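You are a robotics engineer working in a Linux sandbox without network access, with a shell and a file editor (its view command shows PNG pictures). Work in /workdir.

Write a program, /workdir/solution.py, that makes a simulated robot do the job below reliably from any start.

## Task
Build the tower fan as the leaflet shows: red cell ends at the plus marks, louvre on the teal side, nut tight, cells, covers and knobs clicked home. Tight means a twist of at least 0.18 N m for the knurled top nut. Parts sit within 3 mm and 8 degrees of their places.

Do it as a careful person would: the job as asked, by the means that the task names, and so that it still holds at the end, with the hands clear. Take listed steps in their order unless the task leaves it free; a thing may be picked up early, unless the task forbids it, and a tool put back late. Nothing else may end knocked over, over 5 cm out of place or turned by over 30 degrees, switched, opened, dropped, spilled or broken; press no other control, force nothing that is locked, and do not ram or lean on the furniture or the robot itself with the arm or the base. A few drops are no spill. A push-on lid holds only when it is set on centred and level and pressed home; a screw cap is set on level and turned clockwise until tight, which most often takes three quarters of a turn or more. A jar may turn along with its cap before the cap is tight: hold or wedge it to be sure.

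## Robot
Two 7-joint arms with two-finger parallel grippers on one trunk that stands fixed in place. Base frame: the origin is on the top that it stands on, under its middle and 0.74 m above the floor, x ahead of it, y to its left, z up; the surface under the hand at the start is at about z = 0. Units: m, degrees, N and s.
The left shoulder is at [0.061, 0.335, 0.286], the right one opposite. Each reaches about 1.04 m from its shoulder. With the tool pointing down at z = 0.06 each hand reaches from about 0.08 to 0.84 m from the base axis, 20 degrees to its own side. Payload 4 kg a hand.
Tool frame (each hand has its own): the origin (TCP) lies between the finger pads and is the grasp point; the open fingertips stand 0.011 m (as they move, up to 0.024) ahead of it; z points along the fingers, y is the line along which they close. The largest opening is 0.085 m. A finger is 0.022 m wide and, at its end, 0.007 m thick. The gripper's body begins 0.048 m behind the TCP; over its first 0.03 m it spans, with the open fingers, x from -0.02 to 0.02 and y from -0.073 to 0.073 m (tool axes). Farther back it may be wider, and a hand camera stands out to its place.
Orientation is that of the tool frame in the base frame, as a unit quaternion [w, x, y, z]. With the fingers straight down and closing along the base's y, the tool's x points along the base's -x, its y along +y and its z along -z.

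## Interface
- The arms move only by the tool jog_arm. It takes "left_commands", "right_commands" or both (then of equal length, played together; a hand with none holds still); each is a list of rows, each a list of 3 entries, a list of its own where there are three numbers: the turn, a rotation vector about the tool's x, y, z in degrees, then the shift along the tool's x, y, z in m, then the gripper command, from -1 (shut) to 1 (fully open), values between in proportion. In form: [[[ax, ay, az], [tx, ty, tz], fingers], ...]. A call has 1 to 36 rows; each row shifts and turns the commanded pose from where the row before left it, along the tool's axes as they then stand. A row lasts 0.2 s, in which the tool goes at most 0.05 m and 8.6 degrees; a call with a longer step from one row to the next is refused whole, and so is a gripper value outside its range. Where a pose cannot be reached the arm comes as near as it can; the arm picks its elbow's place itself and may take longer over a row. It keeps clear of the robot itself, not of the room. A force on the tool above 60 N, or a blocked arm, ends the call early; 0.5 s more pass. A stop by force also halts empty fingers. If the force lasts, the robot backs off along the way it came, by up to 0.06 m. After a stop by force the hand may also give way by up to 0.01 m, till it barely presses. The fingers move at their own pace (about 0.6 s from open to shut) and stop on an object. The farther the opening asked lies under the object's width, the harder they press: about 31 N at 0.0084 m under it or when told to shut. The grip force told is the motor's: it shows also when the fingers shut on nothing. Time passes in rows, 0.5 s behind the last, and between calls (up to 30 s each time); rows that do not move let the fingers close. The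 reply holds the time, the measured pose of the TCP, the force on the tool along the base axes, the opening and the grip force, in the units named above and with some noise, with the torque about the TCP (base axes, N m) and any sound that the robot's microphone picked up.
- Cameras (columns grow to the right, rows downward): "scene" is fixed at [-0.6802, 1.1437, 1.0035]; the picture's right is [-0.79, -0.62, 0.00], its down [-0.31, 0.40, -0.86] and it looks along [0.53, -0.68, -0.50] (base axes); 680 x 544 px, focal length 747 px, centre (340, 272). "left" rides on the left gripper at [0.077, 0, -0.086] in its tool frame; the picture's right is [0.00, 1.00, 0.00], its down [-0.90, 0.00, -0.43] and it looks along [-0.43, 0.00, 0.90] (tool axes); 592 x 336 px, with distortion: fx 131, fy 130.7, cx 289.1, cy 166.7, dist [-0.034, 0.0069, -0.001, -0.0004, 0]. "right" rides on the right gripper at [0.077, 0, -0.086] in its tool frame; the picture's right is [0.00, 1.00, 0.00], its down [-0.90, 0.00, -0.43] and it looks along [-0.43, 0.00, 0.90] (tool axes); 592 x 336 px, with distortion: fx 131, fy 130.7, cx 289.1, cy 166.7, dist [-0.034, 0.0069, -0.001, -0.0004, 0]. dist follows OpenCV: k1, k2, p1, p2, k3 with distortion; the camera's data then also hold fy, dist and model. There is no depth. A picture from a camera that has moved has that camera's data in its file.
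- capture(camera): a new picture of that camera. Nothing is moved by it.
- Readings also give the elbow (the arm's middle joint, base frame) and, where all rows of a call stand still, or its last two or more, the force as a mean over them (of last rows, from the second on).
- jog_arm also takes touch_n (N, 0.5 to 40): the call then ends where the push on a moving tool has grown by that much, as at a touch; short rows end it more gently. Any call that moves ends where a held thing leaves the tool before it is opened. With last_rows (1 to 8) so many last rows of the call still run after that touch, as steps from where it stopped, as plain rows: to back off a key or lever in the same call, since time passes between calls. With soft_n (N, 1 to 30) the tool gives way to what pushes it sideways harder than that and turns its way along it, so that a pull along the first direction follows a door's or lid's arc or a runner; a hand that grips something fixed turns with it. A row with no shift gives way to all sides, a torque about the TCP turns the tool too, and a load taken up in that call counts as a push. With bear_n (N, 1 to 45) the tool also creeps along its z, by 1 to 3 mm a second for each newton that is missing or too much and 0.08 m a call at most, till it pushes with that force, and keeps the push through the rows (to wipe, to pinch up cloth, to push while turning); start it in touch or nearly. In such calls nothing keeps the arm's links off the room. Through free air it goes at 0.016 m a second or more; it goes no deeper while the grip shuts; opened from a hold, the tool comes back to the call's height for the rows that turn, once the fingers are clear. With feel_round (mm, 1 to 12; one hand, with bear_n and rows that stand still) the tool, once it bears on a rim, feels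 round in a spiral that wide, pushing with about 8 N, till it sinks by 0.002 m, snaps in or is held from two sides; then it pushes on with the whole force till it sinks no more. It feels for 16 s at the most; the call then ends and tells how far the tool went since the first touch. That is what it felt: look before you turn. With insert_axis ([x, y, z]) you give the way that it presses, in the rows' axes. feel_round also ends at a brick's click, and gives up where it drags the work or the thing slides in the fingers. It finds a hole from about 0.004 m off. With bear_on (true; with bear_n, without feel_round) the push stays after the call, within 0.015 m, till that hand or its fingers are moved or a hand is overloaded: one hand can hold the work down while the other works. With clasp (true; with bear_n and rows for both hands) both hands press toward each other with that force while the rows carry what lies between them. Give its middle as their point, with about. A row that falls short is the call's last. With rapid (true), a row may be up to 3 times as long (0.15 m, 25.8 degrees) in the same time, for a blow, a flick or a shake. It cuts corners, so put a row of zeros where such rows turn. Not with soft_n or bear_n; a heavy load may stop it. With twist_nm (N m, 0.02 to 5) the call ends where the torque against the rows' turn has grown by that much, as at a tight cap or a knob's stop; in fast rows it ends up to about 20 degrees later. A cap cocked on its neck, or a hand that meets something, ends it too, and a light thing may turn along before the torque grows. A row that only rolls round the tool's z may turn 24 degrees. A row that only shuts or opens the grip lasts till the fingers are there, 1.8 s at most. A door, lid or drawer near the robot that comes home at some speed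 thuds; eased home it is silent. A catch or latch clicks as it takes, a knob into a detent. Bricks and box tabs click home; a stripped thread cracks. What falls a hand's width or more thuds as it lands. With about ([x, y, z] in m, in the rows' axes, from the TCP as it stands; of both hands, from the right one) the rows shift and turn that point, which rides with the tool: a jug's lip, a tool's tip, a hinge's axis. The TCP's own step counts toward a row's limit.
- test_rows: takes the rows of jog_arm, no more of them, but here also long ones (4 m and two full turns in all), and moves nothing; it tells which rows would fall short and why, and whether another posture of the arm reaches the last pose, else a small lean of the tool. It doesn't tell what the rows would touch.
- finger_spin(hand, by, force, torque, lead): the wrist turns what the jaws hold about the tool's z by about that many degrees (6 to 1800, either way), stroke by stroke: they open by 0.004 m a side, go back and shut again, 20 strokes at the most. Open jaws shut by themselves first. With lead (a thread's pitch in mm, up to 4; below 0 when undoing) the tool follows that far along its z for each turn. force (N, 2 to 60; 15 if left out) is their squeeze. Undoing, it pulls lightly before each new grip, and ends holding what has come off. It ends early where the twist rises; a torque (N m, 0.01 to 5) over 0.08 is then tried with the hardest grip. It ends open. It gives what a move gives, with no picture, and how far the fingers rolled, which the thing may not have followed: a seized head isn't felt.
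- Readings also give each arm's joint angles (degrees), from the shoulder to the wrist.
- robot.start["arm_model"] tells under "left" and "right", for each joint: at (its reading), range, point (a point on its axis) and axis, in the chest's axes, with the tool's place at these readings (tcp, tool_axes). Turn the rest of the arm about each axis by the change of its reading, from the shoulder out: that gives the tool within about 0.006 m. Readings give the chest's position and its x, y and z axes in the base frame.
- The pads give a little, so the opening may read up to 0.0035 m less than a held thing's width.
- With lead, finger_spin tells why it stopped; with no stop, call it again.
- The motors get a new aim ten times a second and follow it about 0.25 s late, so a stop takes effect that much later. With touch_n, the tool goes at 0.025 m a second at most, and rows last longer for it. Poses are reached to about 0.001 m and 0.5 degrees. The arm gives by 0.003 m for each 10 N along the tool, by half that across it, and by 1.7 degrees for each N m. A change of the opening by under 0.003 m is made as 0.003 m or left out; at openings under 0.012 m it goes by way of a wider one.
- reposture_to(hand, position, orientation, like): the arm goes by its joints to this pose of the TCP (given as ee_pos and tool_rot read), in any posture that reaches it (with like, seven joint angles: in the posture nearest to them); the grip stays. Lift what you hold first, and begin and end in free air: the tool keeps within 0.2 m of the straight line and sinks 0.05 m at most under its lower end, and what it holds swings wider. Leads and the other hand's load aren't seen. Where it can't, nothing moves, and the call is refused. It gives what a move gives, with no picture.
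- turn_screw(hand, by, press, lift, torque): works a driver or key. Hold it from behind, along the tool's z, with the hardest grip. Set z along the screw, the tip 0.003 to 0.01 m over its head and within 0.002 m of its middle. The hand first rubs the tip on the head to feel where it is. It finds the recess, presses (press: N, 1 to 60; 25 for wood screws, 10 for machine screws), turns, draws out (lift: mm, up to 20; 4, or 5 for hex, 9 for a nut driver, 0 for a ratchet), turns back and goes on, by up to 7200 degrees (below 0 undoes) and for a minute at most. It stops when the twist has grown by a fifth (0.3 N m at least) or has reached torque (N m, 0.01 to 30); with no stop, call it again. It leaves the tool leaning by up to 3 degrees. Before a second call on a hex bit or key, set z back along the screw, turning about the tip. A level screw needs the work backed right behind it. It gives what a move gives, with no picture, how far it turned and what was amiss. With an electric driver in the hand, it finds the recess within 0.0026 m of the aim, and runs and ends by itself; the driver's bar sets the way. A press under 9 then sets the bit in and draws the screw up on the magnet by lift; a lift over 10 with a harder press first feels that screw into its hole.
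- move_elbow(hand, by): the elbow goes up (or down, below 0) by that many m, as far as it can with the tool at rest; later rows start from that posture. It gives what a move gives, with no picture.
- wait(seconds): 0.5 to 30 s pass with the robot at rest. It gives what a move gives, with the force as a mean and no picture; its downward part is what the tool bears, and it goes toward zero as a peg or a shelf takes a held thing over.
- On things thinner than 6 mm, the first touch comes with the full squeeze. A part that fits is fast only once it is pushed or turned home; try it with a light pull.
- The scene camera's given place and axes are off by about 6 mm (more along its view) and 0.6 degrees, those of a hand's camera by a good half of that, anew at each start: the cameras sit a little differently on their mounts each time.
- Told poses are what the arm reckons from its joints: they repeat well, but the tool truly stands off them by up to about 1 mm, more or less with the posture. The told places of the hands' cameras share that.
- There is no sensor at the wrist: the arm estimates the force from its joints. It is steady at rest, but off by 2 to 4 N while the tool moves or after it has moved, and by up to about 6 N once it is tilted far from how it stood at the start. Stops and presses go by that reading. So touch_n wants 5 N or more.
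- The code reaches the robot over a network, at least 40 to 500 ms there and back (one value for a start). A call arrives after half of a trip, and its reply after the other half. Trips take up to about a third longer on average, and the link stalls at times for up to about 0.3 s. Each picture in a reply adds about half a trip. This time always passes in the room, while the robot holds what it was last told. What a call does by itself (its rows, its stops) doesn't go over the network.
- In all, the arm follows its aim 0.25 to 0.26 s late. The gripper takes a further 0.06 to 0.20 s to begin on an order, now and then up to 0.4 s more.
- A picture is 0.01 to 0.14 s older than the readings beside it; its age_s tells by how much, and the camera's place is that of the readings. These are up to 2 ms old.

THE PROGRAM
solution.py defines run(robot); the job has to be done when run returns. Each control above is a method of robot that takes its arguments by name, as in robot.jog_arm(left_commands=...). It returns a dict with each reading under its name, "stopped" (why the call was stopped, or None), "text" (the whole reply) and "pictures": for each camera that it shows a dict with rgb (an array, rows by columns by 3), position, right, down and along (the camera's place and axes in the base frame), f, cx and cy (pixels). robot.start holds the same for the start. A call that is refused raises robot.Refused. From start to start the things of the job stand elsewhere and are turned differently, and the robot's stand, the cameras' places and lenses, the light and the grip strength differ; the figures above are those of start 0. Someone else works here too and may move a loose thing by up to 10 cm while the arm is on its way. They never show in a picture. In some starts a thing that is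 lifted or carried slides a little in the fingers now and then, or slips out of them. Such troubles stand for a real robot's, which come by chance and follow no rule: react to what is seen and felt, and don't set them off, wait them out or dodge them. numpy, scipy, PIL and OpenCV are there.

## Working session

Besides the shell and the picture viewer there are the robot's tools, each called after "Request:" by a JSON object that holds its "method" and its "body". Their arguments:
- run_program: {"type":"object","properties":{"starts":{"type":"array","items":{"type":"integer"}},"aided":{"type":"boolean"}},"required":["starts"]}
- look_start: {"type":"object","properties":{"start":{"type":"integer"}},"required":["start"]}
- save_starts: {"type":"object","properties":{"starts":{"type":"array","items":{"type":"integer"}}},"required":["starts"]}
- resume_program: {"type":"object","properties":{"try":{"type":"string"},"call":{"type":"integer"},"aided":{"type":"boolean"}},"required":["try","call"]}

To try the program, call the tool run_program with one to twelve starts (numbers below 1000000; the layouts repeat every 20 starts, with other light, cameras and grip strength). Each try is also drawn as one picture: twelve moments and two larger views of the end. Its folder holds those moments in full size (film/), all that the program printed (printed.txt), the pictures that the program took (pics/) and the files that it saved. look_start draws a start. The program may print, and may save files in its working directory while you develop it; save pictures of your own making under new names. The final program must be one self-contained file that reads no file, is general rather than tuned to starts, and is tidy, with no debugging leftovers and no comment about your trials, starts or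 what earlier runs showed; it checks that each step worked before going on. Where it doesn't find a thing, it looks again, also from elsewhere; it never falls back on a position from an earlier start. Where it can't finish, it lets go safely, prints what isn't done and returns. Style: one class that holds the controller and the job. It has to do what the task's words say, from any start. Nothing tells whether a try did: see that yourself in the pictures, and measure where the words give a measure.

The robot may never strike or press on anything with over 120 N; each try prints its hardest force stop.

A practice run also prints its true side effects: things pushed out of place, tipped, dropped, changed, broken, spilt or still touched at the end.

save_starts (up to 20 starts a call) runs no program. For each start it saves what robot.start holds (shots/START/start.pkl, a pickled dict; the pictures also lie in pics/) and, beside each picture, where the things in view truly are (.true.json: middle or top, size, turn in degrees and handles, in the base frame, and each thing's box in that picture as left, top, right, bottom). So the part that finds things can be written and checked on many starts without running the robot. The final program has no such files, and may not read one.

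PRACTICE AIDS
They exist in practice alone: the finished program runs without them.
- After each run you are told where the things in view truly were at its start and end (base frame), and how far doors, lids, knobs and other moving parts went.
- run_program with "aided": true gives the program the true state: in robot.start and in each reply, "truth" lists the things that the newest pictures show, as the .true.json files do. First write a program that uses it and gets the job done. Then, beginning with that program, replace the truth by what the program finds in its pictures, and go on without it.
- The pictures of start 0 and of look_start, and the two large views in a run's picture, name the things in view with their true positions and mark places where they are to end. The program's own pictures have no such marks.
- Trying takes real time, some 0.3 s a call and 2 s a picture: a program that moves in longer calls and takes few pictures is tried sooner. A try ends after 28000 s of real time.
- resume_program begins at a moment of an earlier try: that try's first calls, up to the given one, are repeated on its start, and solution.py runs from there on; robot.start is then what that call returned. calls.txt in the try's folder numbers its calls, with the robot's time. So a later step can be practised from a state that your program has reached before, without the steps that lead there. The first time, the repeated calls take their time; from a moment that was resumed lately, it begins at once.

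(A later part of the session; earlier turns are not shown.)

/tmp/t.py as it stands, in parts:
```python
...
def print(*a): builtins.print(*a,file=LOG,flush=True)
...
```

```bash
cd /workdir && cat src/m_plan.py src/n_handling.py src/o_job.py src/z_run.py
```

```text
    # ------------------------------------------------------------ choosing grips and places

    def put_way(self, hand, kind, in_hand, width, goals, solids, near):
        """The best way down to one of the goals for a part that is held as `in_hand` tells."""
        paths = []
        for goal in goals:
            bottom = limits_of(posed(goal, KINDS[kind].solids))[0][2]
            lift = 0.05 if kind == "base" else max(CARRY_HEIGHT - bottom, 0.04)
            ends = [turn @ inverse(in_hand) for turn in KINDS[kind].turns]
            paths += [line(raised(goal, lift), goal, 7) @ end for end in ends if (goal @ end)[2, 2] < 0.2]
        return best_way(self.arms[hand], paths, hand_beads(loosened(width)), solids, near)

    def take_way(self, hand, part, grip, solids):
        """The best way to a grip, with the fingers wide open if there is room; the way and the opening."""
        targets = [part.pose @ turn @ grip.pose for turn in KINDS[part.kind].turns]
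        paths = [way_down(at) for at in targets if at[2, 2] < -0.3 and abs(at[2, 1]) < 0.5]
        for play in (16 * MM, 8 * MM):
            opening = min(grip.width + play, WIDEST)
            way = best_way(self.arms[hand], paths, hand_beads(opening), solids, self.rests[hand])
            if way:
                return way, opening
        return None, None

    def plan(self, part, goals, grips):
        """The hand, grip and way that take a part up so that it can be put at one of the goals, or None."""
        best = None
        solids = {hand: self.obstacles(hand, part, resting=True) for hand in HANDS}
        body = posed(part.pose, KINDS[part.kind].solids)
        for grip, hand in itertools.product(sorted(grips, key=lambda g: g.cost), HANDS):
            if best and grip.cost + 1 >= best.cost:
                break
            take, opening = self.take_way(hand, part, grip, solids[hand] + body)
            if take and (not best or grip.cost + take.cost < best.cost):
                put = self.put_way(hand, part.kind, inverse(grip.pose), grip.width, goals, solids[hand], take.joints)
                if put and (not best or grip.cost + take.cost + put.cost < best.cost):
                    best = Plan(hand, part, grip, opening, take, grip.cost + take.cost + put.cost)
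        return best

    def has_room(self, pose, limit):
        """Whether the parts still to come can be built in, at a cost under `limit`, on a base at `pose`."""
        solids = {hand: self.obstacles(hand, self.base, *self.riders(self.base), resting=True) for hand in HANDS}
        tower = bulk(Thing("base", pose))
        for step in STEPS:
            goals = [raised(pose @ step.seat, step.release)]
            ways = (self.put_way(hand, step.kind, inverse(grip.pose), grip.width, goals, solids[hand] + tower,
                                 self.rests[hand]) for grip in KINDS[step.kind].grips for hand in HANDS)
            if not self.seated(step) and not any(way and way.cost < limit for way in ways):
                return False
            tower += bulk(Thing(step.kind, pose @ step.seat))
        return True

    def free_places(self, thing, margin):
        """Places on the table in front of the robot where a thing can stand, and how much room each has round it."""
        places = lattice(((0.15, 0.39), (-0.3, 0.3)), 0.012)[::5, ::5].reshape(-1, 3)
        solids = self.others(thing, *self.riders(thing)) + self.room[1:] + MAST + [column(a) for a in self.arms.values()]
        room = clearance(solids, places[:, None], np.array([np.linalg.norm(KINDS[thing.kind].solids[0].half)]), 0.1)
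        return places[room > margin, :2], room[room > margin]

    def open_places(self, part, rest):
        """Poses just over the table for a part that is to rest in the given way with much room round it."""
        places, room = self.free_places(part, 0.005)
        merit = room.round(2) - 0.05 * np.linalg.norm(places - (0.27, 0), axis=1) + self.rng.normal(0, 0.005, len(room))
        kind, yaw = KINDS[part.kind], yaw_of(self.base.pose)
        is_round = len(kind.turns) >= len(ROUND) and abs(rest[2, 2]) > 0.9
        return [standing(x, y, LEEWAY, yaw + turn) @ resting(kind, rest) for x, y in places[np.argsort(-merit)[:12:3]]
                for turn in range(0, 360, 360 if is_round else 60)]

    # ------------------------------------------------------------ taking and letting go

    def take(self, parts, goals, spare=False):
        """Takes up one of the parts in a grip that suits the goals. False if there is no such grip."""
        for _ in range(3):
            plans = (self.plan(part, goals, spare_grips(part) if spare else KINDS[part.kind].grips) for part in parts)
            plan = min(filter(None, plans), key=lambda p: p.cost, default=None)
            if plan is None:
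                return False
            path = self.hover(plan.hand, plan.part, plan.opening, plan.way)
            if path is not None:
                self.grasp(plan, path)
                return True
        raise Setback(f"the {parts[0].kind} keeps moving")

    def hover(self, hand, part, opening, way):
        """Brings a hand over a part and looks. Gives the way's poses by that look, or None if it needs a new way."""
        planned = part.pose
        self.make_way_for(hand)
        if opening < self.jaws[hand]:
            self.set_jaws(hand, opening)
        self.travel(hand, way.joints)
        self.jaws[hand] = opening
        self.move(hand, way.poses[1], rest=3)
        self.aim_at(part, self.look(hand))
        length, angle = gap(planned, part.pose)
        if length < 7 * MM and angle < 8:
            return part.pose @ inverse(planned) @ way.poses
        self.move(hand, way.poses[0])
        return None

    def grasp(self, plan, path):
        hand, part, grip = plan.hand, plan.part, plan.grip
        self.move(hand, path[1])
        self.move(hand, path[-1], touch_n=12, rest=1)
        self.set_jaws(hand, 0)
        if abs(self.opening(hand) - grip.width) > 4 * MM:
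            self.set_jaws(hand, plan.opening)
            raise self.lost(part, "is not between the fingers")
        self.held = SimpleNamespace(hand=hand, part=part, width=self.opening(hand), in_hand=inverse(grip.pose),
                                    grasped=inverse(grip.pose), spread=LEANING_HOLD if part.host or part.askew else SQUARE_HOLD,
                                    setbacks=0)
        part.host = None
        self.move(hand, path[1], pace=0.015)
        self.move(hand, path[0], rest=2)

    def load_pose(self):
        return self.tool(self.held.hand) @ self.held.in_hand

    def lower(self, height, force, pace):
        """Lowers the part in hand straight down to a height, or until it pushes with `force`."""
        hand = self.held.hand
        return self.jog(hand, raised(self.aim[hand], height - self.load_pose()[2, 3]), touch_n=force, pace=pace)

    def let_go(self, clear):
        """Opens the fingers a little and rises to the height `clear`."""
        hold, hand, self.held = self.held, self.held.hand, None
        self.set_jaws(hand, loosened(hold.width))
        self.jog(hand, raised(self.aim[hand], 0.025), pace=0.01)
        self.aim[hand] = self.tool(hand)
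        self.move(hand, raised(self.aim[hand], max(clear - self.aim[hand][2, 3], 0)), rest=2)

    def way_for_load(self, goals):
        hold, hand = self.held, self.held.hand
        return self.put_way(hand, hold.part.kind, hold.in_hand, hold.width, goals,
                            self.obstacles(hand, resting=True), self.joints(hand))

    def carry_to(self, goals):
        """Carries the part in hand to the start of its way down to one of the goals, and gives that way."""
        hand, way = self.held.hand, self.way_for_load(goals)
        if way is None:
            raise Setback(f"there is no way to put the {self.held.part.kind} down")
        self.make_way_for(hand)
        self.travel(hand, way.joints)
        self.move(hand, way.poses[0], rest=2)
        return way

    def set_down(self, goals):
        """Sets the part in hand down on the table, from one of the goals, which are just over it."""
        hand, part = self.held.hand, self.held.part
        way = self.carry_to(goals)
        goal = way.poses[-1] @ self.held.in_hand
        goal = shifted(resting(KINDS[part.kind], goal[:3, :3]), goal[:3, 3] * (1, 1, 0))
        self.move(hand, raised(way.poses[-1], 0.04))
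        self.lower(goal[2, 3] - 5 * MM, 7, 0.002)
        self.note(part, righted(KINDS[part.kind], goal))
        self.let_go(way.poses[-1][2, 3] + 0.06)
        self.aim_at(part, self.look(hand))

    def put_aside(self):
        """Sets the part in hand down in the open, upright if that can be done."""
        part = self.held.part
        choices = ([raised(place, spare) for place in self.open_places(part, rest)]
                   for rest in KINDS[part.kind].rests + [self.load_pose()[:3, :3]] for spare in (0, 0.012))
        self.set_down(next(filter(self.way_for_load, choices), []))

    def bring_out(self, parts, seat):
        """Sets a part that no grip takes to its seat down where one does, or at least turns it that way."""
        name, kind = parts[0].kind, KINDS[parts[0].kind]
        for rest in kind.rests:
            goals = self.open_places(parts[0], rest)
            if rest is kind.rests[0]:
                handy = (goal for goal in goals if self.plan(Thing(name, raised(goal, -LEEWAY)), [seat], kind.grips))
                goals = list(itertools.islice(handy, 6))
            if goals and self.take(parts, goals, spare=True):
                return self.set_down(goals)
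        raise Setback(f"the {name} cannot be reached")

    def fetch(self, step):
        """Takes up a part for a step, in a grip in which it can be built in."""
        for _ in range(4):
            parts = [thing for thing in self.things if thing.kind == step.kind and not thing.step]
            if not parts:
                raise Setback(f"the {step.name} is not to be seen")
            parts = [part for part in parts if part.askew or part.host is self.base] or parts
            seat = raised(self.base.pose @ step.seat, step.release)
            if self.take(parts, [seat]):
                return
            self.bring_out(parts, seat)
        raise Setback(f"no grip suits the {step.name}")

    # ------------------------------------------------------------ building a part in

    def line_up(self, step):
        """Brings the part in hand to just over its way in, by sight. Gives the height at which the hand is clear."""
        hold, hand = self.held, self.held.hand
        for _ in range(3):
            way = self.carry_to([raised(self.base.pose @ step.seat, step.release)])
            seat = inverse(self.base.pose) @ raised(way.poses[-1], -step.release) @ hold.in_hand
            view = self.look(hand)
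            if self.check_hold(view) & self.check_host(self.base, view):
                break
        else:
            raise Setback("the base keeps moving")
        goal = raised(self.base.pose @ seat, step.entry + 6 * MM) @ inverse(hold.in_hand)
        for _ in range(3):
            self.move(hand, raised(goal, max(self.aim[hand][2, 3] - goal[2, 3], 0)))
            if not self.jog(hand, goal, touch_n=10, rest=2):
                early = self.load_pose()[2, 3] - (self.base.pose @ seat)[2, 3] - step.entry
                hold.grasped = inverse(self.tool(hand)) @ raised(self.load_pose(), -early)
                self.move(hand, raised(self.aim[hand], 8 * MM), rest=2)
            view = self.look(hand)
            if not self.check_hold(view) & self.check_host(self.base, view):
                raise Setback("the part and the base are no longer lined up")
            goal = raised(self.base.pose @ seat, step.entry + 6 * MM) @ inverse(hold.in_hand)
            length, angle = gap(self.aim[hand], goal)
            if length < 2.5 * MM and angle < 1.5:
                break
        self.move(hand, goal, rest=1)
        return way.poses[0][2, 3]

    def insert(self, step):
        """Lowers the part into its guides. If it meets a rim, it feels for them or is tried a little to one side."""
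        hand, home = self.held.hand, (self.base.pose @ step.seat)[2, 3]
        start, self.clicked = self.aim[hand], False
        for offset in itertools.islice(self.pecks, len(PECKS)):
            self.move(hand, raised(self.aim[hand], start[2, 3] - self.aim[hand][2, 3]),
                      shifted(start, self.base.pose[:3, 0] * offset * MM))
            if step.kind == "cell":
                self.lower(home + step.release + MM, 5.5, 0.001)
            elif not self.sink(step):
                self.jog(hand, rest=2, bear_n=12, feel_round=4, insert_axis=(-self.aim[hand][2, :3]).tolist())
                self.sink(step)
            if not self.check_hold(self.look(hand), 0):
                raise Setback(f"the {step.name} has tipped in the fingers")
            if self.is_inside(step):
                return
        raise Setback(f"the {step.name} does not go in")

    def sink(self, step):
        """Lowers the part in hand toward its seat till it meets something. Whether it is then inside its guides."""
        self.lower((self.base.pose @ step.seat)[2, 3] + step.release + MM, FIRM if step.kind == "knob" else 8, 0.004)
        return self.is_inside(step)

    def is_inside(self, step):
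        return self.clicked or self.load_pose()[2, 3] < (self.base.pose @ step.seat)[2, 3] + step.slack

    def press(self, part, force):
        """Presses on a part in its seat with the shut fingers. Gives how far over its place it then sits."""
        poses, costs = presses(part.step)
        for _ in range(3):
            paths = [way_down(at) for at in self.base.pose @ poses]
            ways = {hand: best_way(self.arms[hand], paths, hand_beads(0), self.obstacles(hand, part, resting=True),
                                   self.joints(hand), costs) for hand in HANDS}
            hand = min(filter(ways.get, HANDS), key=lambda side: ways[side].cost, default=None)
            path = self.hover(hand, part, 0, ways[hand]) if hand else None
            if path is not None:
                self.move(hand, path[1], raised(path[-1], 0.03))
                self.jog(hand, raised(path[-1], -force * GIVE - 5 * MM), touch_n=force, pace=0.002)
                excess = self.tool(hand)[2, 3] - path[-1][2, 3]
                self.move(hand, path[1], pace=0.015)
                self.move(hand, path[0])
                return excess
        raise Setback(f"the {part.step.name} cannot be pressed")

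    def press_home(self, part):
        """Presses a part till it clicks, or till it is down if it has no catch."""
        step = part.step
        for force in (step.push, min(step.push + 10, HARDEST)):
            excess = self.press(part, force)
            if excess < -3.5 * MM:
                raise self.lost(part, "is not in its place")
            if self.clicked if step.push == CLICK else excess < 2.5 * MM:
                return
        self.seat(part, raised(step.seat, excess))
        raise Setback(f"the {step.name} does not go home")

    def twist(self, hand, by, torque):
        """Turns the nut on, and gives the twist that it has met."""
        text = self.order("finger_spin", hand=hand, by=by, force=20, torque=torque, lead=1.0)["text"]
        self.aim[hand] = self.tool(hand)
        slipping = re.search(r"at about ([\d.]+) N m", text)
        return torque if "rose to the torque" in text else float(slipping[1]) if slipping else 0.0

    def tighten_nut(self):
        """Runs the nut down its thread, then tightens it. Whether it has twice met the twist that it needs."""
        hand = self.held.hand
        self.jaws[hand] = loosened(self.held.width)
        if not any(self.twist(hand, 1080, 0.07) for _ in range(4)):
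            return False
        tight = (None for _ in range(8) if self.twist(hand, 120, NUT_TORQUE) > NUT_TORQUE_NEEDED + 0.02)
        return len(list(itertools.islice(tight, 2))) == 2

    def seat(self, part, seat, step=None):
        """Takes note that a part sits on the base; with a step, in its place."""
        part.host, part.seat, part.step, part.pose = self.base, seat, step, self.base.pose @ seat

    def seated(self, step):
        return next((thing for thing in self.things if thing.step is step), None)

    def build_in(self, step):
        if not self.seated(step):
            if not self.held:
                self.fetch(step)
            part, clear = self.held.part, self.line_up(step)
            self.insert(step)
            if step.kind == "nut" and not self.tighten_nut():
                self.seat(part, inverse(self.base.pose) @ self.load_pose())
            else:
                self.seat(part, step.seat, step)
            self.let_go(clear)
            if not part.step:
                raise Setback("the nut does not get tight")
        if step.push:
            self.press_home(self.seated(step))

    # ------------------------------------------------------------ the job

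    def make_room(self):
        """Moves the base, as little as will do, if the hands lack room round it."""
        if self.has_room(self.base.pose, 3.5):
            return
        places = self.free_places(self.base, -0.01)[0]
        places = places[np.argsort(np.linalg.norm(places - self.base.pose[:2, 3], axis=1))][::3]
        for limit, (x, y) in itertools.product((2, 3.5), places):
            goal = standing(x, y, LEEWAY, yaw_of(self.base.pose))
            if self.has_room(goal, limit) and self.take([self.base], [goal]):
                return self.set_down([goal])

    def rise(self):
        """Lifts both hands straight up, clear of everything on the table."""
        for hand in HANDS:
            goal = raised(self.aim[hand], max(0.34 - self.aim[hand][2, 3], 0))
            goal[0, 3] = min(goal[0, 3], 0.4)
            self.jog(hand, raised(self.aim[hand], goal[2, 3] - self.aim[hand][2, 3]), goal, pace=0.02)

    def recover(self):
        """Gets the hands clear after a setback. A part in hand gets two more tries, else all is looked at afresh."""
        self.rise()
        if self.held:
            self.held.setbacks += 1
            if self.held.setbacks < 3 and self.held.part is not self.base:
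                return
            self.put_aside()
        if self.walls_seen:
            self.look_again()
            self.make_room()

    def persist(self, name, action, *arguments):
        """Tries an action until it works, a few times at most."""
        for attempt in range(12):
            try:
                if attempt:
                    self.recover()
                return action(*arguments)
            except Setback as setback:
                print(f"{name}: {setback}")
        raise Setback(f"{name} failed")

    def withdraw(self):
        """Puts down what is still in hand and takes both hands out of the way."""
        for _ in range(3):
            with suppress(Setback):
                self.rise()
                if self.held:
                    self.put_aside()
                for hand in HANDS:
                    self.travel(hand, self.rests[hand])
                return

    def build(self):
        todo = list(STEPS)
        try:
            self.rise()
            self.persist("looking round", self.get_bearings)
            self.persist("making room", self.make_room)
            while todo:
                self.clicked, self.pecks = False, itertools.cycle(PECKS)
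                self.persist(todo[0].name, self.build_in, todo[0])
                todo.pop(0)
        except Setback:
            print("Not done:", ", ".join(step.name for step in todo))
        self.withdraw()


def run(robot):
    FanBuilder(robot).build()
```

```bash
cd /workdir && cat rep.sh lg.sh tails/forced.py; ls; ls runs 2>/dev/null | tail -3; ./rep.sh 018_start10[0-3] 110 | cut -c1-140 | head -90
```

```text
#!/bin/bash
# rep.sh RUN : setbacks per start
for d in runs/$1*; do echo "--- $d"; grep -E "^[a-zA-Z]|LOST|FORCED|Error|force on the tool pa" $d/log.txt | grep -v "^==\|was dropped\|has left the" | sed 's/ jog_arm / /; s/\.0\b//g; s/stopped in row.*left the tool.*//' | cut -c1-${2:-90} | uniq -c | sed 's/^ *1 //; s/^ *//'; done
#!/bin/bash
# lg.sh RUN from to n width
sed -n "/$2/,/$3/p" runs/$1/log.txt | grep -v "things\|RECOVER\|was dropped" | sed 's/tilt/t/; s/| nominal.*//; s/jog_arm//; s/\.0\b//g; s/, / /g; s/err /e/; s/stopped in row.*as much as was.*/TOUCH/; s/the [a-z]* tool went since the first touch/went/; s/[{}]//g'"; s/'//g" | grep -v "${6:-zzzz}" | cut -c1-${5:-140} | head -${4:-30}
class Forced(Logged):
    fuse=None; dropped=()
    def grasp(self,plan,path):
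        Logged.grasp(self,plan,path); k=plan.part.kind
        if k not in self.dropped and self.drng.random()<CHANCE.get(k,0): self.fuse=int(self.drng.integers(1,4)); self.dropped+=(k,)
    def let_go(self,*a):
        self.fuse=None; return Logged.let_go(self,*a)
    def order(self,control,**a):
        if self.fuse is not None and self.held and control=='jog_arm' and self.held.hand+'_commands' in a:
            self.fuse-=1
            if self.fuse<=0:
                self.fuse=None; h=self.held; rows=a[h.hand+'_commands']; k=int(self.drng.integers(0,max(len(rows)-3,1)))
                for r in rows[k:]: r[2]=min(1,2*(h.width+0.012)/WIDEST-1)
                rows+=[[[0,0,0],[0,0,0],rows[-1][2]]]*min(4,36-len(rows))
                self.state=self.robot.jog_arm(**a); h.part.pose=self.load_pose(); self.held=None; self.aim[h.hand]=self.tool(h.hand)
                print('  FORCED',self.robot.calls,h.part.kind,R(h.part.pose[:3,3],0)); raise self.lost(h.part,'was dropped')
        return Logged.order(self,control,**a)
CHANCE=dict(cell=.25,cover=.35,motor=.4,drum=.3,side=.4,louvre=.5,mesh=.5,plate=.4,nut=.6,knob=.4)
def run(robot):
    s=Forced(Spy(robot)); s.drng=np.random.default_rng(int(robot.start['pictures']['scene']['rgb'].astype(int).sum()))
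    try: s.build(); print('END',s.robot.calls,s.state['clock'])
    except Exception: print(traceback.format_exc()); raise
__pycache__
build.sh
c1.py
c2.py
c3.py
c4.py
c5.py
cal15L.npy
cand.py
d1.py
dd.py
dev.py
dev.sh
e1.py
f1.py
f2.py
f3.py
fl.py
h1.py
hb.py
hb2.py
ins.py
lay.py
lg.sh
lib0.py
mont.py
n1.py
off.py
p1.py
p2.py
pics
pl.py
rep.sh
runs
s1.py
s2.py
s3.py
s4.py
s5.py
s6.py
s7.py
s8.py
seg.sh
shots
solution.py
src
src_v1
src_v2
src_v3
src_v4
st.py
start0
sub.py
t1.py
t2.py
t3.py
t4.py
t5.py
t6.py
t7.py
t8.py
t9.py
tails
tr.py
v
v1.py
ver.py
018_start107
018_start108
018_start109
--- runs/018_start100
FORCED 67 cell [199, -86, 211]
4 first cell: the cell is not where it was
first cell: the cell is not between the fingers
first cell: the cell is not where it was
first cell: the left hand was stopped: stopped in row 2 (left hand): the force on the tool changed by as much 
# 1054 {} [197.5, -155.4, 113.7] z None F [-0.5, 1.7, 0.7] Tz 0.39 w 0.0852 |  stops so far: 1, the hardest 
first cell: the left hand fell short
first cell: the cell is not where it was
first cell: the cell is not between the fingers
first cell: the cell is not where it was
Not done: first cell, second cell, first cover, second cover, ring motor, first drum, second drum, third drum,
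END 1469 3406.3
--- runs/018_start101
FORCED 233 drum [75, -165, 201]
FORCED 399 side [100, -154, 244]
nut: the nut does not get tight
nut: the nut is not between the fingers
FORCED 853 nut [75, -167, 195]
3 nut: the base is not where it was
# 993 {} [319.7, -9.4, 169.6] z 148.9 F [1, -2.4, -8.1] Tz -0.14 w 0.0244 |  stops so far: 1, the hardest at
nut: the left hand was stopped: stopped in row 4 (left hand): the force on the tool passed its limit at 67 N (
# 999 {} [331.8, -50.5, 163.5] z 142.9 F [0.5, -0.7, -4.2] Tz -0.18 w 0.0248 |  stops so far: 2, the hardest
nut: the left hand was stopped: stopped in row 5 (left hand): the force on the tool passed its limit at 68 N (
# 1005 {} [271.8, -81.5, 163.8] z 143.1 F [-0.2, -1.6, -3.9] Tz -0.2 w 0.0248 |  stops so far: 3, the hardes
nut: the left hand was stopped: stopped in row 5 (left hand): the force on the tool passed its limit at 73 N (
# 1011 {} [226.5, -51.6, 164] z 143.4 F [0.1, -1.4, -4.2] Tz -0.15 w 0.0248 |  stops so far: 4, the hardest 
nut: the left hand was stopped: stopped in row 5 (left hand): the force on the tool passed its limit at 68 N (
# 1017 {} [333.8, 24.9, 164.2] z 143.6 F [1.2, -4.9, 4.6] Tz -0.13 w 0.0248 |  stops so far: 5, the hardest 
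nut: the left hand was stopped: stopped in row 5 (left hand): the force on the tool passed its limit at 86 N (
# 1023 {} [316.1, -50.9, 165] z 144.4 F [0.8, -1.3, -5.9] Tz -0.15 w 0.0248 |  stops so far: 6, the hardest 
nut: the left hand was stopped: stopped in row 5 (left hand): the force on the tool passed its limit at 91 N (
Not done: nut, first knob, second knob
# 1029 {} [272.5, -68.2, 164.2] z 143.5 F [-0.4, -3.1, -2.5] Tz -0.09 w 0.0248 |  stops so far: 7, the harde
# 1035 {} [316, -36.4, 163.9] z 143.3 F [-0.5, -0.7, -3.6] Tz 0.01 w 0.0248 |  stops so far: 8, the hardest 
# 1041 {} [286.1, -66.4, 164] z 143.4 F [0.5, -1.3, -4.2] Tz 0.02 w 0.0248 |  stops so far: 9, the hardest a
END 1041 2225.4
--- runs/018_start102
LOST 60 [158, -18, 74] after 8.4 s  
FORCED 178 cell [299, -125, 187]
FORCED 425 drum [263, -71, 156]
FORCED 559 side [254, -201, 243]
FORCED 759 louvre [282, -178, 244]
4 louvre: the base is not where it was
FORCED 1296 mesh [281, -222, 243]
2 mesh: the right arm finds no free way
FORCED 1451 plate [281, -200, 193]
FORCED 1574 nut [344, -237, 210]
2 nut: the nut is not where it was
nut: the nut does not get tight
nut: the nut is not between the fingers
5 nut: the nut cannot be reached
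nut: the nut is not between the fingers
nut: the nut cannot be reached
Not done: nut, first knob, second knob
END 2613 6679.3
--- runs/018_start103
looking round: the base does not show alike in all pictures
FORCED 157 cell [386, -280, 193]
first cover: the left hand fell short
FORCED 398 motor [382, -234, 194]
FORCED 491 drum [382, -235, 202]
FORCED 658 side [359, -442, 221]
FORCED 836 mesh [381, -257, 243]
mesh: the mesh is not between the fingers
mesh: the mesh is not where it was
mesh: the mesh cannot be reached
FORCED 1204 plate [357, -243, 193]
4 top plate: the top plate does not go in
top plate: the left hand fell short
6 top plate: the top plate does not go in
Not done: top plate, nut, first knob, second knob
END 1887 4295.4
```

```bash
cd /workdir && cat tails/log.py; cat st.py; sed -n 1,30p runs/016_start*/log.txt | cut -c1-150 | head -40
```

```text
import pickle, time, os, sys, builtins, re, traceback
LOG=open('log.txt','w')
def print(*a): builtins.print(*a,file=LOG,flush=True)
NAMES={'tower base':'base','ring motor':'motor','top plate':'plate','impeller drum':'drum','grooved side':'side','slatted louvre':'louvre','intake mesh':'mesh','knurled top nut':'nut','tower cell':'cell','cell cover':'cover','fluted knob':'knob'}
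def R(a,n=1,k=1000): return (np.asarray(a)*k).round(n).tolist()
def short(t):
    t=re.sub(r'(left|right) joints allow a turn.*','',t); t=re.sub(r'stopped in row.*the force on the tool changed by as much as was asked.*','TOUCH',t)
    return re.sub(r'\s+',' ',' '.join(l for l in t.split('\n') if not re.match(r'(left|right)_|chest|clock',l)))[:400]
class Spy:
    def __init__(s,robot): s.r=robot; s.start=robot.start; s.Refused=robot.Refused; s.calls=0; s.last=None
    def __getattr__(s,name):
        def call(**a):
            s.calls+=1; s.last=getattr(s.r,name)(**a); return s.last
        return call
_fit=fit_shape
FITS=[]
def fit_shape(*a,**k):
    f=_fit(*a,**k); FITS.append(f); return f
_sighting=sighting
SIGHTS=[]
def sighting(*a,**k):
    f=_sighting(*a,**k); SIGHTS.append(f); return f
class Logged(FanBuilder):
    verbose=False; tag='survey'; truth=(); t_grasp=0; nominal=None
    def order(self, control, **a):
        try: r=FanBuilder.order(self,control,**a)
        except Refusal as e: print('  REFUSED',self.robot.calls,control,R(a.get('position',[0]),0),a.get('like') and np.round(a['like']).tolist(),self.held and self.held.part.kind,str(e)[-60:]); raise
        except Setback as e:
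            h=a.get('hand') or ('left' if 'left_commands' in a else 'right')
            print('  LOST',self.robot.calls,control,R(self.state[h+'_ee_pos'],0),'after',round(self.state['clock']-self.t_grasp,1),'s',short(self.state['text'])[:70]); raise
        h=a.get('hand') or ('left' if 'left_commands' in a else 'right')
        if self.verbose or r['stopped'] or 'heard' in r['text']:
            print('  #',self.robot.calls,control,{k:v for k,v in a.items() if 'commands' not in k and k not in('like','orientation','position','insert_axis')},R(r[h+'_ee_pos']),'z',self.held and R(self.load_pose()[2,3]),'F',r[h+'_contact_force'],'Tz',r[h+'_torque'][2],'w',r[h+'_gripper_width'],'|',short(r['text']))
        return r
    def state_dict(self):
        return dict(things=[(t.kind,t.pose,t.host and self.things.index(t.host),t.seat) for t in self.things],steps=[t.step and t.step.name for t in self.things],room=[tuple(s) for s in self.room],walls_seen=self.walls_seen,
            held=self.held and dict(vars(self.held),part=self.things.index(self.held.part)),bias=dict(self.bias),aim=dict(self.aim),jaws=dict(self.jaws),last_seen=dict(self.last_seen),mounts=dict(self.mounts),arms={h:tuple(a) for h,a in self.arms.items()})
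    def restore(self,d):
        self.things=[Thing(k,p,h,s) for k,p,h,s in d['things']]
        for t in self.things: t.host=None if t.host is None else self.things[t.host]
        for t,n in zip(self.things,d.get('steps',[])): t.step=next((s for s in STEPS if s.name==n),None)
        self.base=next((t for t in self.things if t.kind=='base'),None); self.room=[Solid(*r) for r in d['room']]; self.walls_seen=self.surveyed=d['walls_seen']; self.pecks=itertools.cycle(PECKS)
        self.held=d['held'] and SimpleNamespace(**dict(d['held'],part=self.things[d['held']['part']]))
        for k in ('bias','aim','jaws','mounts','last_seen'): setattr(self,k,dict(d.get(k,{})))
    def look(self,hand):
        v=FanBuilder.look(self,hand); r=self.robot.last; d=dict(r['pictures'][hand]); t=r.get('truth') or []
        self.truth=t['things'] if isinstance(t,dict) else t
        d.update(truth=self.truth,read={k:v for k,v in self.state.items() if k not in('pictures','truth','arm_model')},hand=hand,tag=self.tag,mount=self.mounts[hand],**self.state_dict())
        pickle.dump(d,open(f'cap_{self.robot.calls:04d}_{self.tag}.pkl','wb'))
        return v
    def err(self,kind,pose):
        c=[t for t in self.truth if NAMES.get(t['name'])==kind]
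        if not c: return ''
        P=[standing(*t['centre'][:2],t['centre'][2]-(0.076 if kind=='base' else 0),t['yaw']) for t in c]; k=int(np.argmin([gap(p,pose)[0] for p in P]))
        n=len(KINDS[kind].turns); per=360 if kind=='base' else 360/n
        return f"err {R(pose[:3,3]-P[k][:3,3])} yaw {0 if per<90 else round((yaw_of(pose)-c[k]['yaw']+per/2)%per-per/2,1)} tilt {tilt_of(pose):.1f}/{c[k]['tilt']}"
    def check_hold(self,view,*a):
        g=self.held.grasped; n=len(FITS); h=self.held
        try: return FanBuilder.check_hold(self,view,*a)
        finally: e=h.in_hand@inverse(g); print('  hold',self.robot.calls,[round(f.support,2) for f in FITS[n:]],FITS[n].count,'moved',R(h.in_hand[:3,3]-g[:3,3]),R(rotation_vector(e[:3,:3]),1,57.3),self.err(h.part.kind,view.told@inverse(CAMERA)@h.in_hand),'| nominal',self.nominal is not None and self.err(h.part.kind,view.told@inverse(CAMERA)@self.nominal)[4:])
    def check_host(self,host,view):
        b=host.pose; n=len(FITS)
        try: return FanBuilder.check_host(self,host,view)
        finally: print('  tower' if host is self.base else '  rack',self.robot.calls,round(FITS[n].support,2),FITS[n].count,'moved',R(host.pose[:3,3]-b[:3,3]),self.err(host.kind,host.pose))
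    def press(self,part,force):
        self.tag='press_'+part.kind; e=FanBuilder.press(self,part,force); print('  pressed',part.kind,force,'excess',R(e),'clicked',self.clicked); return e
    def bring_out(self,parts,seat):
        print('  BRING_OUT',self.robot.calls,[(R(p.pose[:3,3],0),round(tilt_of(p.pose))) for p in parts]); return FanBuilder.bring_out(self,parts,seat)
    def set_down(self,goals):
        p=self.held.part; FanBuilder.set_down(self,goals); print('  set down',p.kind,R(p.pose[:3,3],0),self.err(p.kind,p.pose))
    def aim_at(self,part,view):
        b=part.pose; n=len(FITS); m=len(SIGHTS)
        try: FanBuilder.aim_at(self,part,view)
        finally: part.step or print('  aim',self.robot.calls,part.kind,[round(f.support,2) for f in FITS[n:n+2]],[round(f.score,2) for f in SIGHTS[m:]],'moved',R(part.pose[:3,3]-b[:3,3]),self.err(part.kind,part.pose))
    def grasp(self,plan,path):
        hand,part,grip=plan[:3]; print('  grasp',hand,'pitch',round(np.degrees(np.arcsin(path[-1][2,0]))),'/',round(np.degrees(np.arcsin(grip.pose[2,0]))),R(part.pose[:3,3],0),'w',R(grip.width,0),R(plan.opening,0),'cost',round(plan.cost,1)); self.t_grasp=self.state['clock']; self.nominal=inverse(grip.pose); FanBuilder.grasp(self,plan,path); self.tag='put_'+part.kind
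    def take(self,parts,*a,**k):
        self.tag='take_'+parts[0].kind; return FanBuilder.take(self,parts,*a,**k)
    def survey(self,*a,**k):
        self.tag='survey'; return FanBuilder.survey(self,*a,**k)
    def close_views(self,*a):
        self.tag=self.tag if 'drop' in self.tag else 'close'; return FanBuilder.close_views(self,*a)
    def circle_base(self,*a):
        self.tag='spin'; return FanBuilder.circle_base(self,*a)
    def insert(self,step):
        self.verbose=True; print('  home',R((self.base.pose@step.seat)[2,3])); return FanBuilder.insert(self,step)
    def let_go(self,*a):
        self.verbose=False; self.tag='after_'+self.held.part.kind; return FanBuilder.let_go(self,*a)
    def recover(self,*a):
        self.verbose=False; print('  RECOVER',self.robot.calls); return FanBuilder.recover(self,*a)
    def inspect(self,name,place):
        self.tag='close'; f=FanBuilder.inspect(self,name,place); print('  INSPECT',self.robot.calls,name,R(place,0),'sup %.2f'%f.support,f.pose is not None and (R(f.pose[:3,3],0),self.err(name,f.pose))); return f
    def find_lost_parts(self,views):
        FanBuilder.find_lost_parts(self,views); print('  things',' '.join(f'{t.kind}({t.pose[0,3]*1000:.0f},{t.pose[1,3]*1000:.0f}'+(f',t{tilt_of(t.pose):.0f})' if tilt_of(t.pose)>10 else ')') for t in self.things if t.host is not self.base),'MISSING',[k for k in SEARCH_ORDER if self.missing(k)])
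    def persist(self,name,*a):
        pickle.dump(self.state_dict(),open(f'state_{self.robot.calls:04d}.pkl','wb'))
        print('==',name,'call',self.robot.calls,'clock',self.state['clock'],'cpu',round(time.process_time())); return FanBuilder.persist(self,name,*a)
exec(open('/workdir/dd.py').read())
# add inspections of run 018
for run in sorted(glob.glob('runs/018*')):
    fs=sorted(glob.glob(run+'/cap*close*')); prev=0; seen=set()
    for l in open(run+'/log.txt'):
        m=re.match(r"  INSPECT (\d+) (\w+) (\[.*?\]) sup \S+ \((\[.*?\]), 'err (\[.*?\]) yaw (\S+) tilt (\S+)/(\S+)'",l)
        if not m: continue
        F=[f for f in fs if prev<int(f.split('_')[2])<=int(m[1])]; prev=int(m[1]); c=(np.array(eval(m[4]))-eval(m[5]))*MM
        key=(m[2],tuple((c*200).round()),m[8])
        if key in seen: continue
        seen.add(key); D.append(SimpleNamespace(run=run,kind=m[2],files=F,c=c,place=np.array(eval(m[3]))*MM,yaw=0,tilt=float(m[8])))
sel=sys.argv[1].split(','); part=int(sys.argv[2]); neg=len(sys.argv)>3
for i,x in list(enumerate(D))[part::2] if part<2 else enumerate(D):
    if not(x.kind in sel or str(i) in sel or sel==['all'] or sel==['new'] and i>59): continue
    s,V=load(x); t=time.time(); K=KINDS[x.kind]
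    seats=[s.base.pose@q.seat for q in STEPS if q.kind==x.kind and not s.seated(q)]
    f=find_stray(V,x.kind,getattr(x,'place',x.c+(.01,-.01,0)),seats,s.things,s.room[1:]); p=f.pose
    tl=tilt_of(p); dy=(yaw_of(p)-x.yaw+180)%360-180; e=np.linalg.norm(p[:3,3]-x.c)*1000
    good=e<3.2 and (min(abs(tl-x.tilt),abs(180-tl-x.tilt) if x.kind in('drum','motor','side','louvre','mesh') else 99)<5 or x.kind=='cell')
    print('ok' if good else 'BAD',x.kind,i,'z%.0f'%(x.c[2]*1000),'s%.2f sup%.2f'%(f.score,f.support),'e',*[int(e) for e in R(p[:3,3]-x.c,0)],'t%.0f/%.0f'%(tl,x.tilt),'%.0fs'%(time.time()-t),x.run[-3:],flush=True)
    pickle.dump(f.pose,open(f'/tmp/st{i}.pk','wb'))
== looking round call 2 clock 3.4 cpu 0
  things base(206,-131) rack(414,-376) side(418,-301) side(415,-351) louvre(390,-431) mesh(438,-434) cover(141,269) cover(355,205) plate(374,-150) cel
== making room call 52 clock 138.6 cpu 36
== first cell call 52 clock 138.6 cpu 37
  aim 60 cell [0.71] [0.71] moved [-0.3, -0.0, -0.0] err [0.1, 0.9, -0.2] yaw -1.0 tilt 0.0/0
  grasp right pitch -24 [173.0, 174.0, 9.0] w 18.0 34.0 cost 2.8
  hold 68 [0.62, 0.63] 65 moved [-1.0, 0.1, -0.6] [0.1, 0.3, 0.4] err [0.6, 0.9, 0.1] yaw -1.0 tilt 0.3/1 | nominal [0.7, 1.5, -0.9] yaw -0.6 tilt 0.2
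  tower 68 0.71 172 moved [-1.2, 0.2, -0.9] err [-0.0, 1.0, -0.9] yaw -0.1 tilt 0.0/0
  LOST 70 jog_arm [251.0, -139.0, 61.0] after 24.6 s  stopped in row 7 (right hand): the held thing left the tool; the comm
first cell: the cell has left the fingers
  RECOVER 70
  things base(206,-130) rack(414,-376) side(418,-302) side(415,-352) louvre(390,-431) mesh(438,-434) cover(141,269) cover(355,206) plate(374,-150) cel
  aim 125 cell [0.75] [0.72] moved [-0.7, 1.7, 0.0] err [0.2, 2.8, -0.2] yaw -0.6 tilt 0.0/0
  grasp right pitch -30 [304.0, 108.0, 9.0] w 18.0 34.0 cost 2.9
  hold 134 [0.68, 0.67] 60 moved [1.1, 0.4, 0.9] [-0.1, 0.3, 0.2] err [0.1, 0.9, 0.5] yaw -0.8 tilt 0.6/0 | nominal [-0.5, 0.5, 1.8] yaw -0.7 tilt 0.3
  tower 134 0.62 176 moved [-0.5, 0.4, 0.9] err [0.6, 2.2, -0.0] yaw 0.5 tilt 0.0/0
  # 136 jog_arm {'touch_n': 10} [251.0, -138.3, 65.6] z 44.1 F [1.3, 0.4, 6.0] Tz -0.11 w 0.018 |  heard: snap
  hold 137 [0.48, 0.71] 64 moved [2.8, 0.6, 2.7] [-0.1, 2.3, 0.3] err [1.1, 1.5, 0.7] yaw -0.5 tilt 1.6/0 | nominal [0.2, 0.6, 4.5] yaw -0.3 tilt 0.7/
  tower 137 0.69 181 moved [0.7, -0.3, 0.7] err [1.3, 1.8, 0.7] yaw 0.3 tilt 0.0/0
  hold 140 [0.72, 0.73] 64 moved [-0.0, -0.1, -0.1] [0.2, -0.1, 0.2] err [0.3, 1.3, 0.4] yaw -0.1 tilt 0.2/1 | nominal [-0.4, 0.5, 4.1] yaw 0.3 tilt 2
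  tower 140 0.7 180 moved [-0.2, 0.1, -0.1] err [1.0, 1.9, 0.6] yaw 0.4 tilt 0.0/0
  home 23.6
  # 142 jog_arm {} [252.1, -137.2, 66.8] z 43.2 F [-0.5, 0.2, -1.2] Tz -0.19 w 0.018 | 
  # 143 jog_arm {'touch_n': 5.5} [252.4, -137.7, 65.5] z 41.9 F [2.1, 0.9, 1.8] Tz -0.3 w 0.018 |  TOUCH
  # 144 jog_arm {} [252.4, -137.6, 65.5] z 41.9 F [2.0, 0.8, 1.5] Tz -0.31 w 0.018 | 
  hold 145 [0.68, 0.69] 63 moved [0.5, -0.1, 0.2] [0.2, -0.3, 0.2] err [0.8, 1.4, 0.5] yaw -0.7 tilt 0.2/1 | nominal [0.0, 0.3, 4.6] yaw -0.2 tilt 2.1
  # 146 jog_arm {} [252.1, -136.5, 67.0] z 43.0 F [0.8, 0.8, -0.4] Tz -0.32 w 0.018 | 
  # 147 jog_arm {'touch_n': 5.5} [252.4, -135.9, 65.6] z 41.6 F [-0.1, -0.2, 1.7] Tz -0.16 w 0.018 |  TOUCH
  # 148 jog_arm {} [252.4, -135.9, 65.6] z 41.6 F [-0.2, -0.1, 1.5] Tz -0.14 w 0.018 | 
  hold 149 [0.73, 0.73] 66 moved [0.1, 0.0, 0.4] [-0.1, -0.0, -0.1] err [1.0, 1.3, 0.2] yaw -0.3 tilt 0.5/0 | nominal [0.1, 0.7, 4.4] yaw -0.2 tilt 1.
```

```bash
cd /workdir && python - <<'E'
import glob,re,collections,numpy as np
for pre in ('016','018'):
    S=collections.defaultdict(list)
    for d in sorted(glob.glob(f'runs/{pre}*')):
        st=None
        for l in open(d+'/log.txt'):
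            m=re.match(r'== (.*) call',l)
            if m: st=m[1].split()[-1]
            m=re.match(r'  tower \d+ (\S+) (\d+)',l)
            if m: S[st].append(float(m[1]))
    print(pre,' '.join(f'{k}:{min(v):.2f}/{np.percentile(v,10):.2f}/{np.median(v):.2f}' for k,v in S.items()))
E
grep -n "tower\|base" runs/018_start102/log.txt | grep -A3 -B3 "louvre: the base" | cut -c1-130 | head -16; grep "REFUSED" runs/018_start107/log.txt | cut -c1-170 | uniq -f2 -c | head -8
```

```text
016 cell:0.53/0.59/0.66 cover:0.47/0.61/0.68 motor:0.64/0.66/0.71 drum:0.54/0.61/0.64 side:0.59/0.61/0.68 louvre:0.46/0.52/0.64 mesh:0.53/0.58/0.66 plate:0.62/0.63/0.71 nut:0.62/0.65/0.71 knob:0.59/0.62/0.68
018 cell:0.11/0.62/0.68 cover:0.54/0.59/0.68 motor:0.65/0.65/0.73 drum:0.52/0.57/0.66 side:0.41/0.60/0.68 louvre:0.47/0.53/0.64 mesh:0.24/0.37/0.61 plate:0.19/0.49/0.66 nut:0.23/0.30/0.69 knob:0.61/0.65/0.68
172:  tower 742 0.76 212 moved [0.6, -1.3, 0.3] err [0.4, 0.2, 0.1] yaw 0.0 tilt 0.0/0
184:  things base(281,-199) rack(293,-513) mesh(333,-561) plate(286,-341) knob(196,-608) knob(-5,-583) nut(128,-494) louvre(283,-1
185:  aim 863 base [0.42, 0.15] [0.07, 0.09, 0.06, 0.07, 0.06, 0.04] moved [0.0, 0.0, 0.0] err [0.2, 1.5, 0.1] yaw 0.1 tilt 0.0/0
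186:louvre: the base is not where it was
190:  things base(281,-199) rack(293,-513) mesh(332,-560) plate(286,-340) knob(197,-607) knob(-4,-583) nut(128,-493) louvre(283,-1
191:  aim 966 base [0.42, 0.11] [0.07, 0.08, 0.09, 0.06, 0.06, 0.08] moved [0.0, 0.0, 0.0] err [0.1, 1.7, 0.1] yaw 0.2 tilt 0.0/0
192:louvre: the base is not where it was
196:  things base(281,-199) rack(293,-513) mesh(332,-560) plate(286,-340) knob(196,-607) knob(-4,-582) nut(128,-493) louvre(283,-1
197:  aim 1070 base [0.39, 0.15] [0.07, 0.06, 0.06, 0.07, 0.06, 0.05] moved [0.0, 0.0, 0.0] err [0.3, 1.9, 0.1] yaw 0.5 tilt 0.0/0
198:louvre: the base is not where it was
202:  things base(281,-199) rack(293,-513) mesh(333,-560) plate(286,-340) knob(196,-607) knob(-4,-582) nut(128,-494) louvre(278,-1
203:  aim 1178 base [0.41, 0.15] [0.13, 0.06, 0.05, 0.1, 0.06, 0.08] moved [0.0, 0.0, 0.0] err [0.2, 1.7, 0.1] yaw 0.1 tilt 0.0/0
204:louvre: the base is not where it was
207:  things base(281,-199) rack(293,-512) mesh(333,-560) plate(286,-340) knob(196,-607) knob(-5,-582) nut(128,-493) louvre(282,-1
211:  tower 1269 0.66 309 moved [0.2, -0.2, -0.1] err [0.5, 1.4, -0.0] yaw -0.1 tilt 0.0/0
213:  tower 1272 0.71 284 moved [-0.4, 0.0, -0.3] err [0.1, 1.4, -0.3] yaw -0.1 tilt 0.0/0
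      4   REFUSED 251 reposture_to [103.0, -254.0, 216.0] [6.0, -22.0, -34.0, 138.0, -9.0, 70.0, -153.0] None posture_to was refused: it found no way there; nothing moved
      4   REFUSED 419 reposture_to [-4.0, 215.0, 280.0] [-163.0, -39.0, 32.0, 130.0, 20.0, 85.0, 17.0] None posture_to was refused: it found no way there; nothing moved
      1   REFUSED 937 reposture_to [256.0, -14.0, 207.0] [29.0, 27.0, 4.0, 114.0, 128.0, -68.0, -40.0] cell posture_to was refused: it found no way there; nothing moved
      1   REFUSED 938 reposture_to [450.0, -194.0, 254.0] [36.0, 29.0, -8.0, 102.0, 99.0, -21.0, -6.0] cell posture_to was refused: it found no way there; nothing moved
      1   REFUSED 940 reposture_to [256.0, -14.0, 207.0] [29.0, 27.0, 4.0, 114.0, 128.0, -68.0, -40.0] cell posture_to was refused: it found no way there; nothing moved
      1   REFUSED 941 reposture_to [450.0, -152.0, 239.0] [31.0, 28.0, -8.0, 110.0, 85.0, -26.0, 23.0] cell posture_to was refused: it found no way there; nothing moved
      1   REFUSED 944 reposture_to [256.0, -14.0, 207.0] [29.0, 27.0, 4.0, 114.0, 128.0, -68.0, -40.0] cell posture_to was refused: it found no way there; nothing moved
      1   REFUSED 945 reposture_to [346.0, -118.0, 251.0] [35.0, 23.0, 1.0, 110.0, 112.0, -47.0, -16.0] cell posture_to was refused: it found no way there; nothing moved
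```

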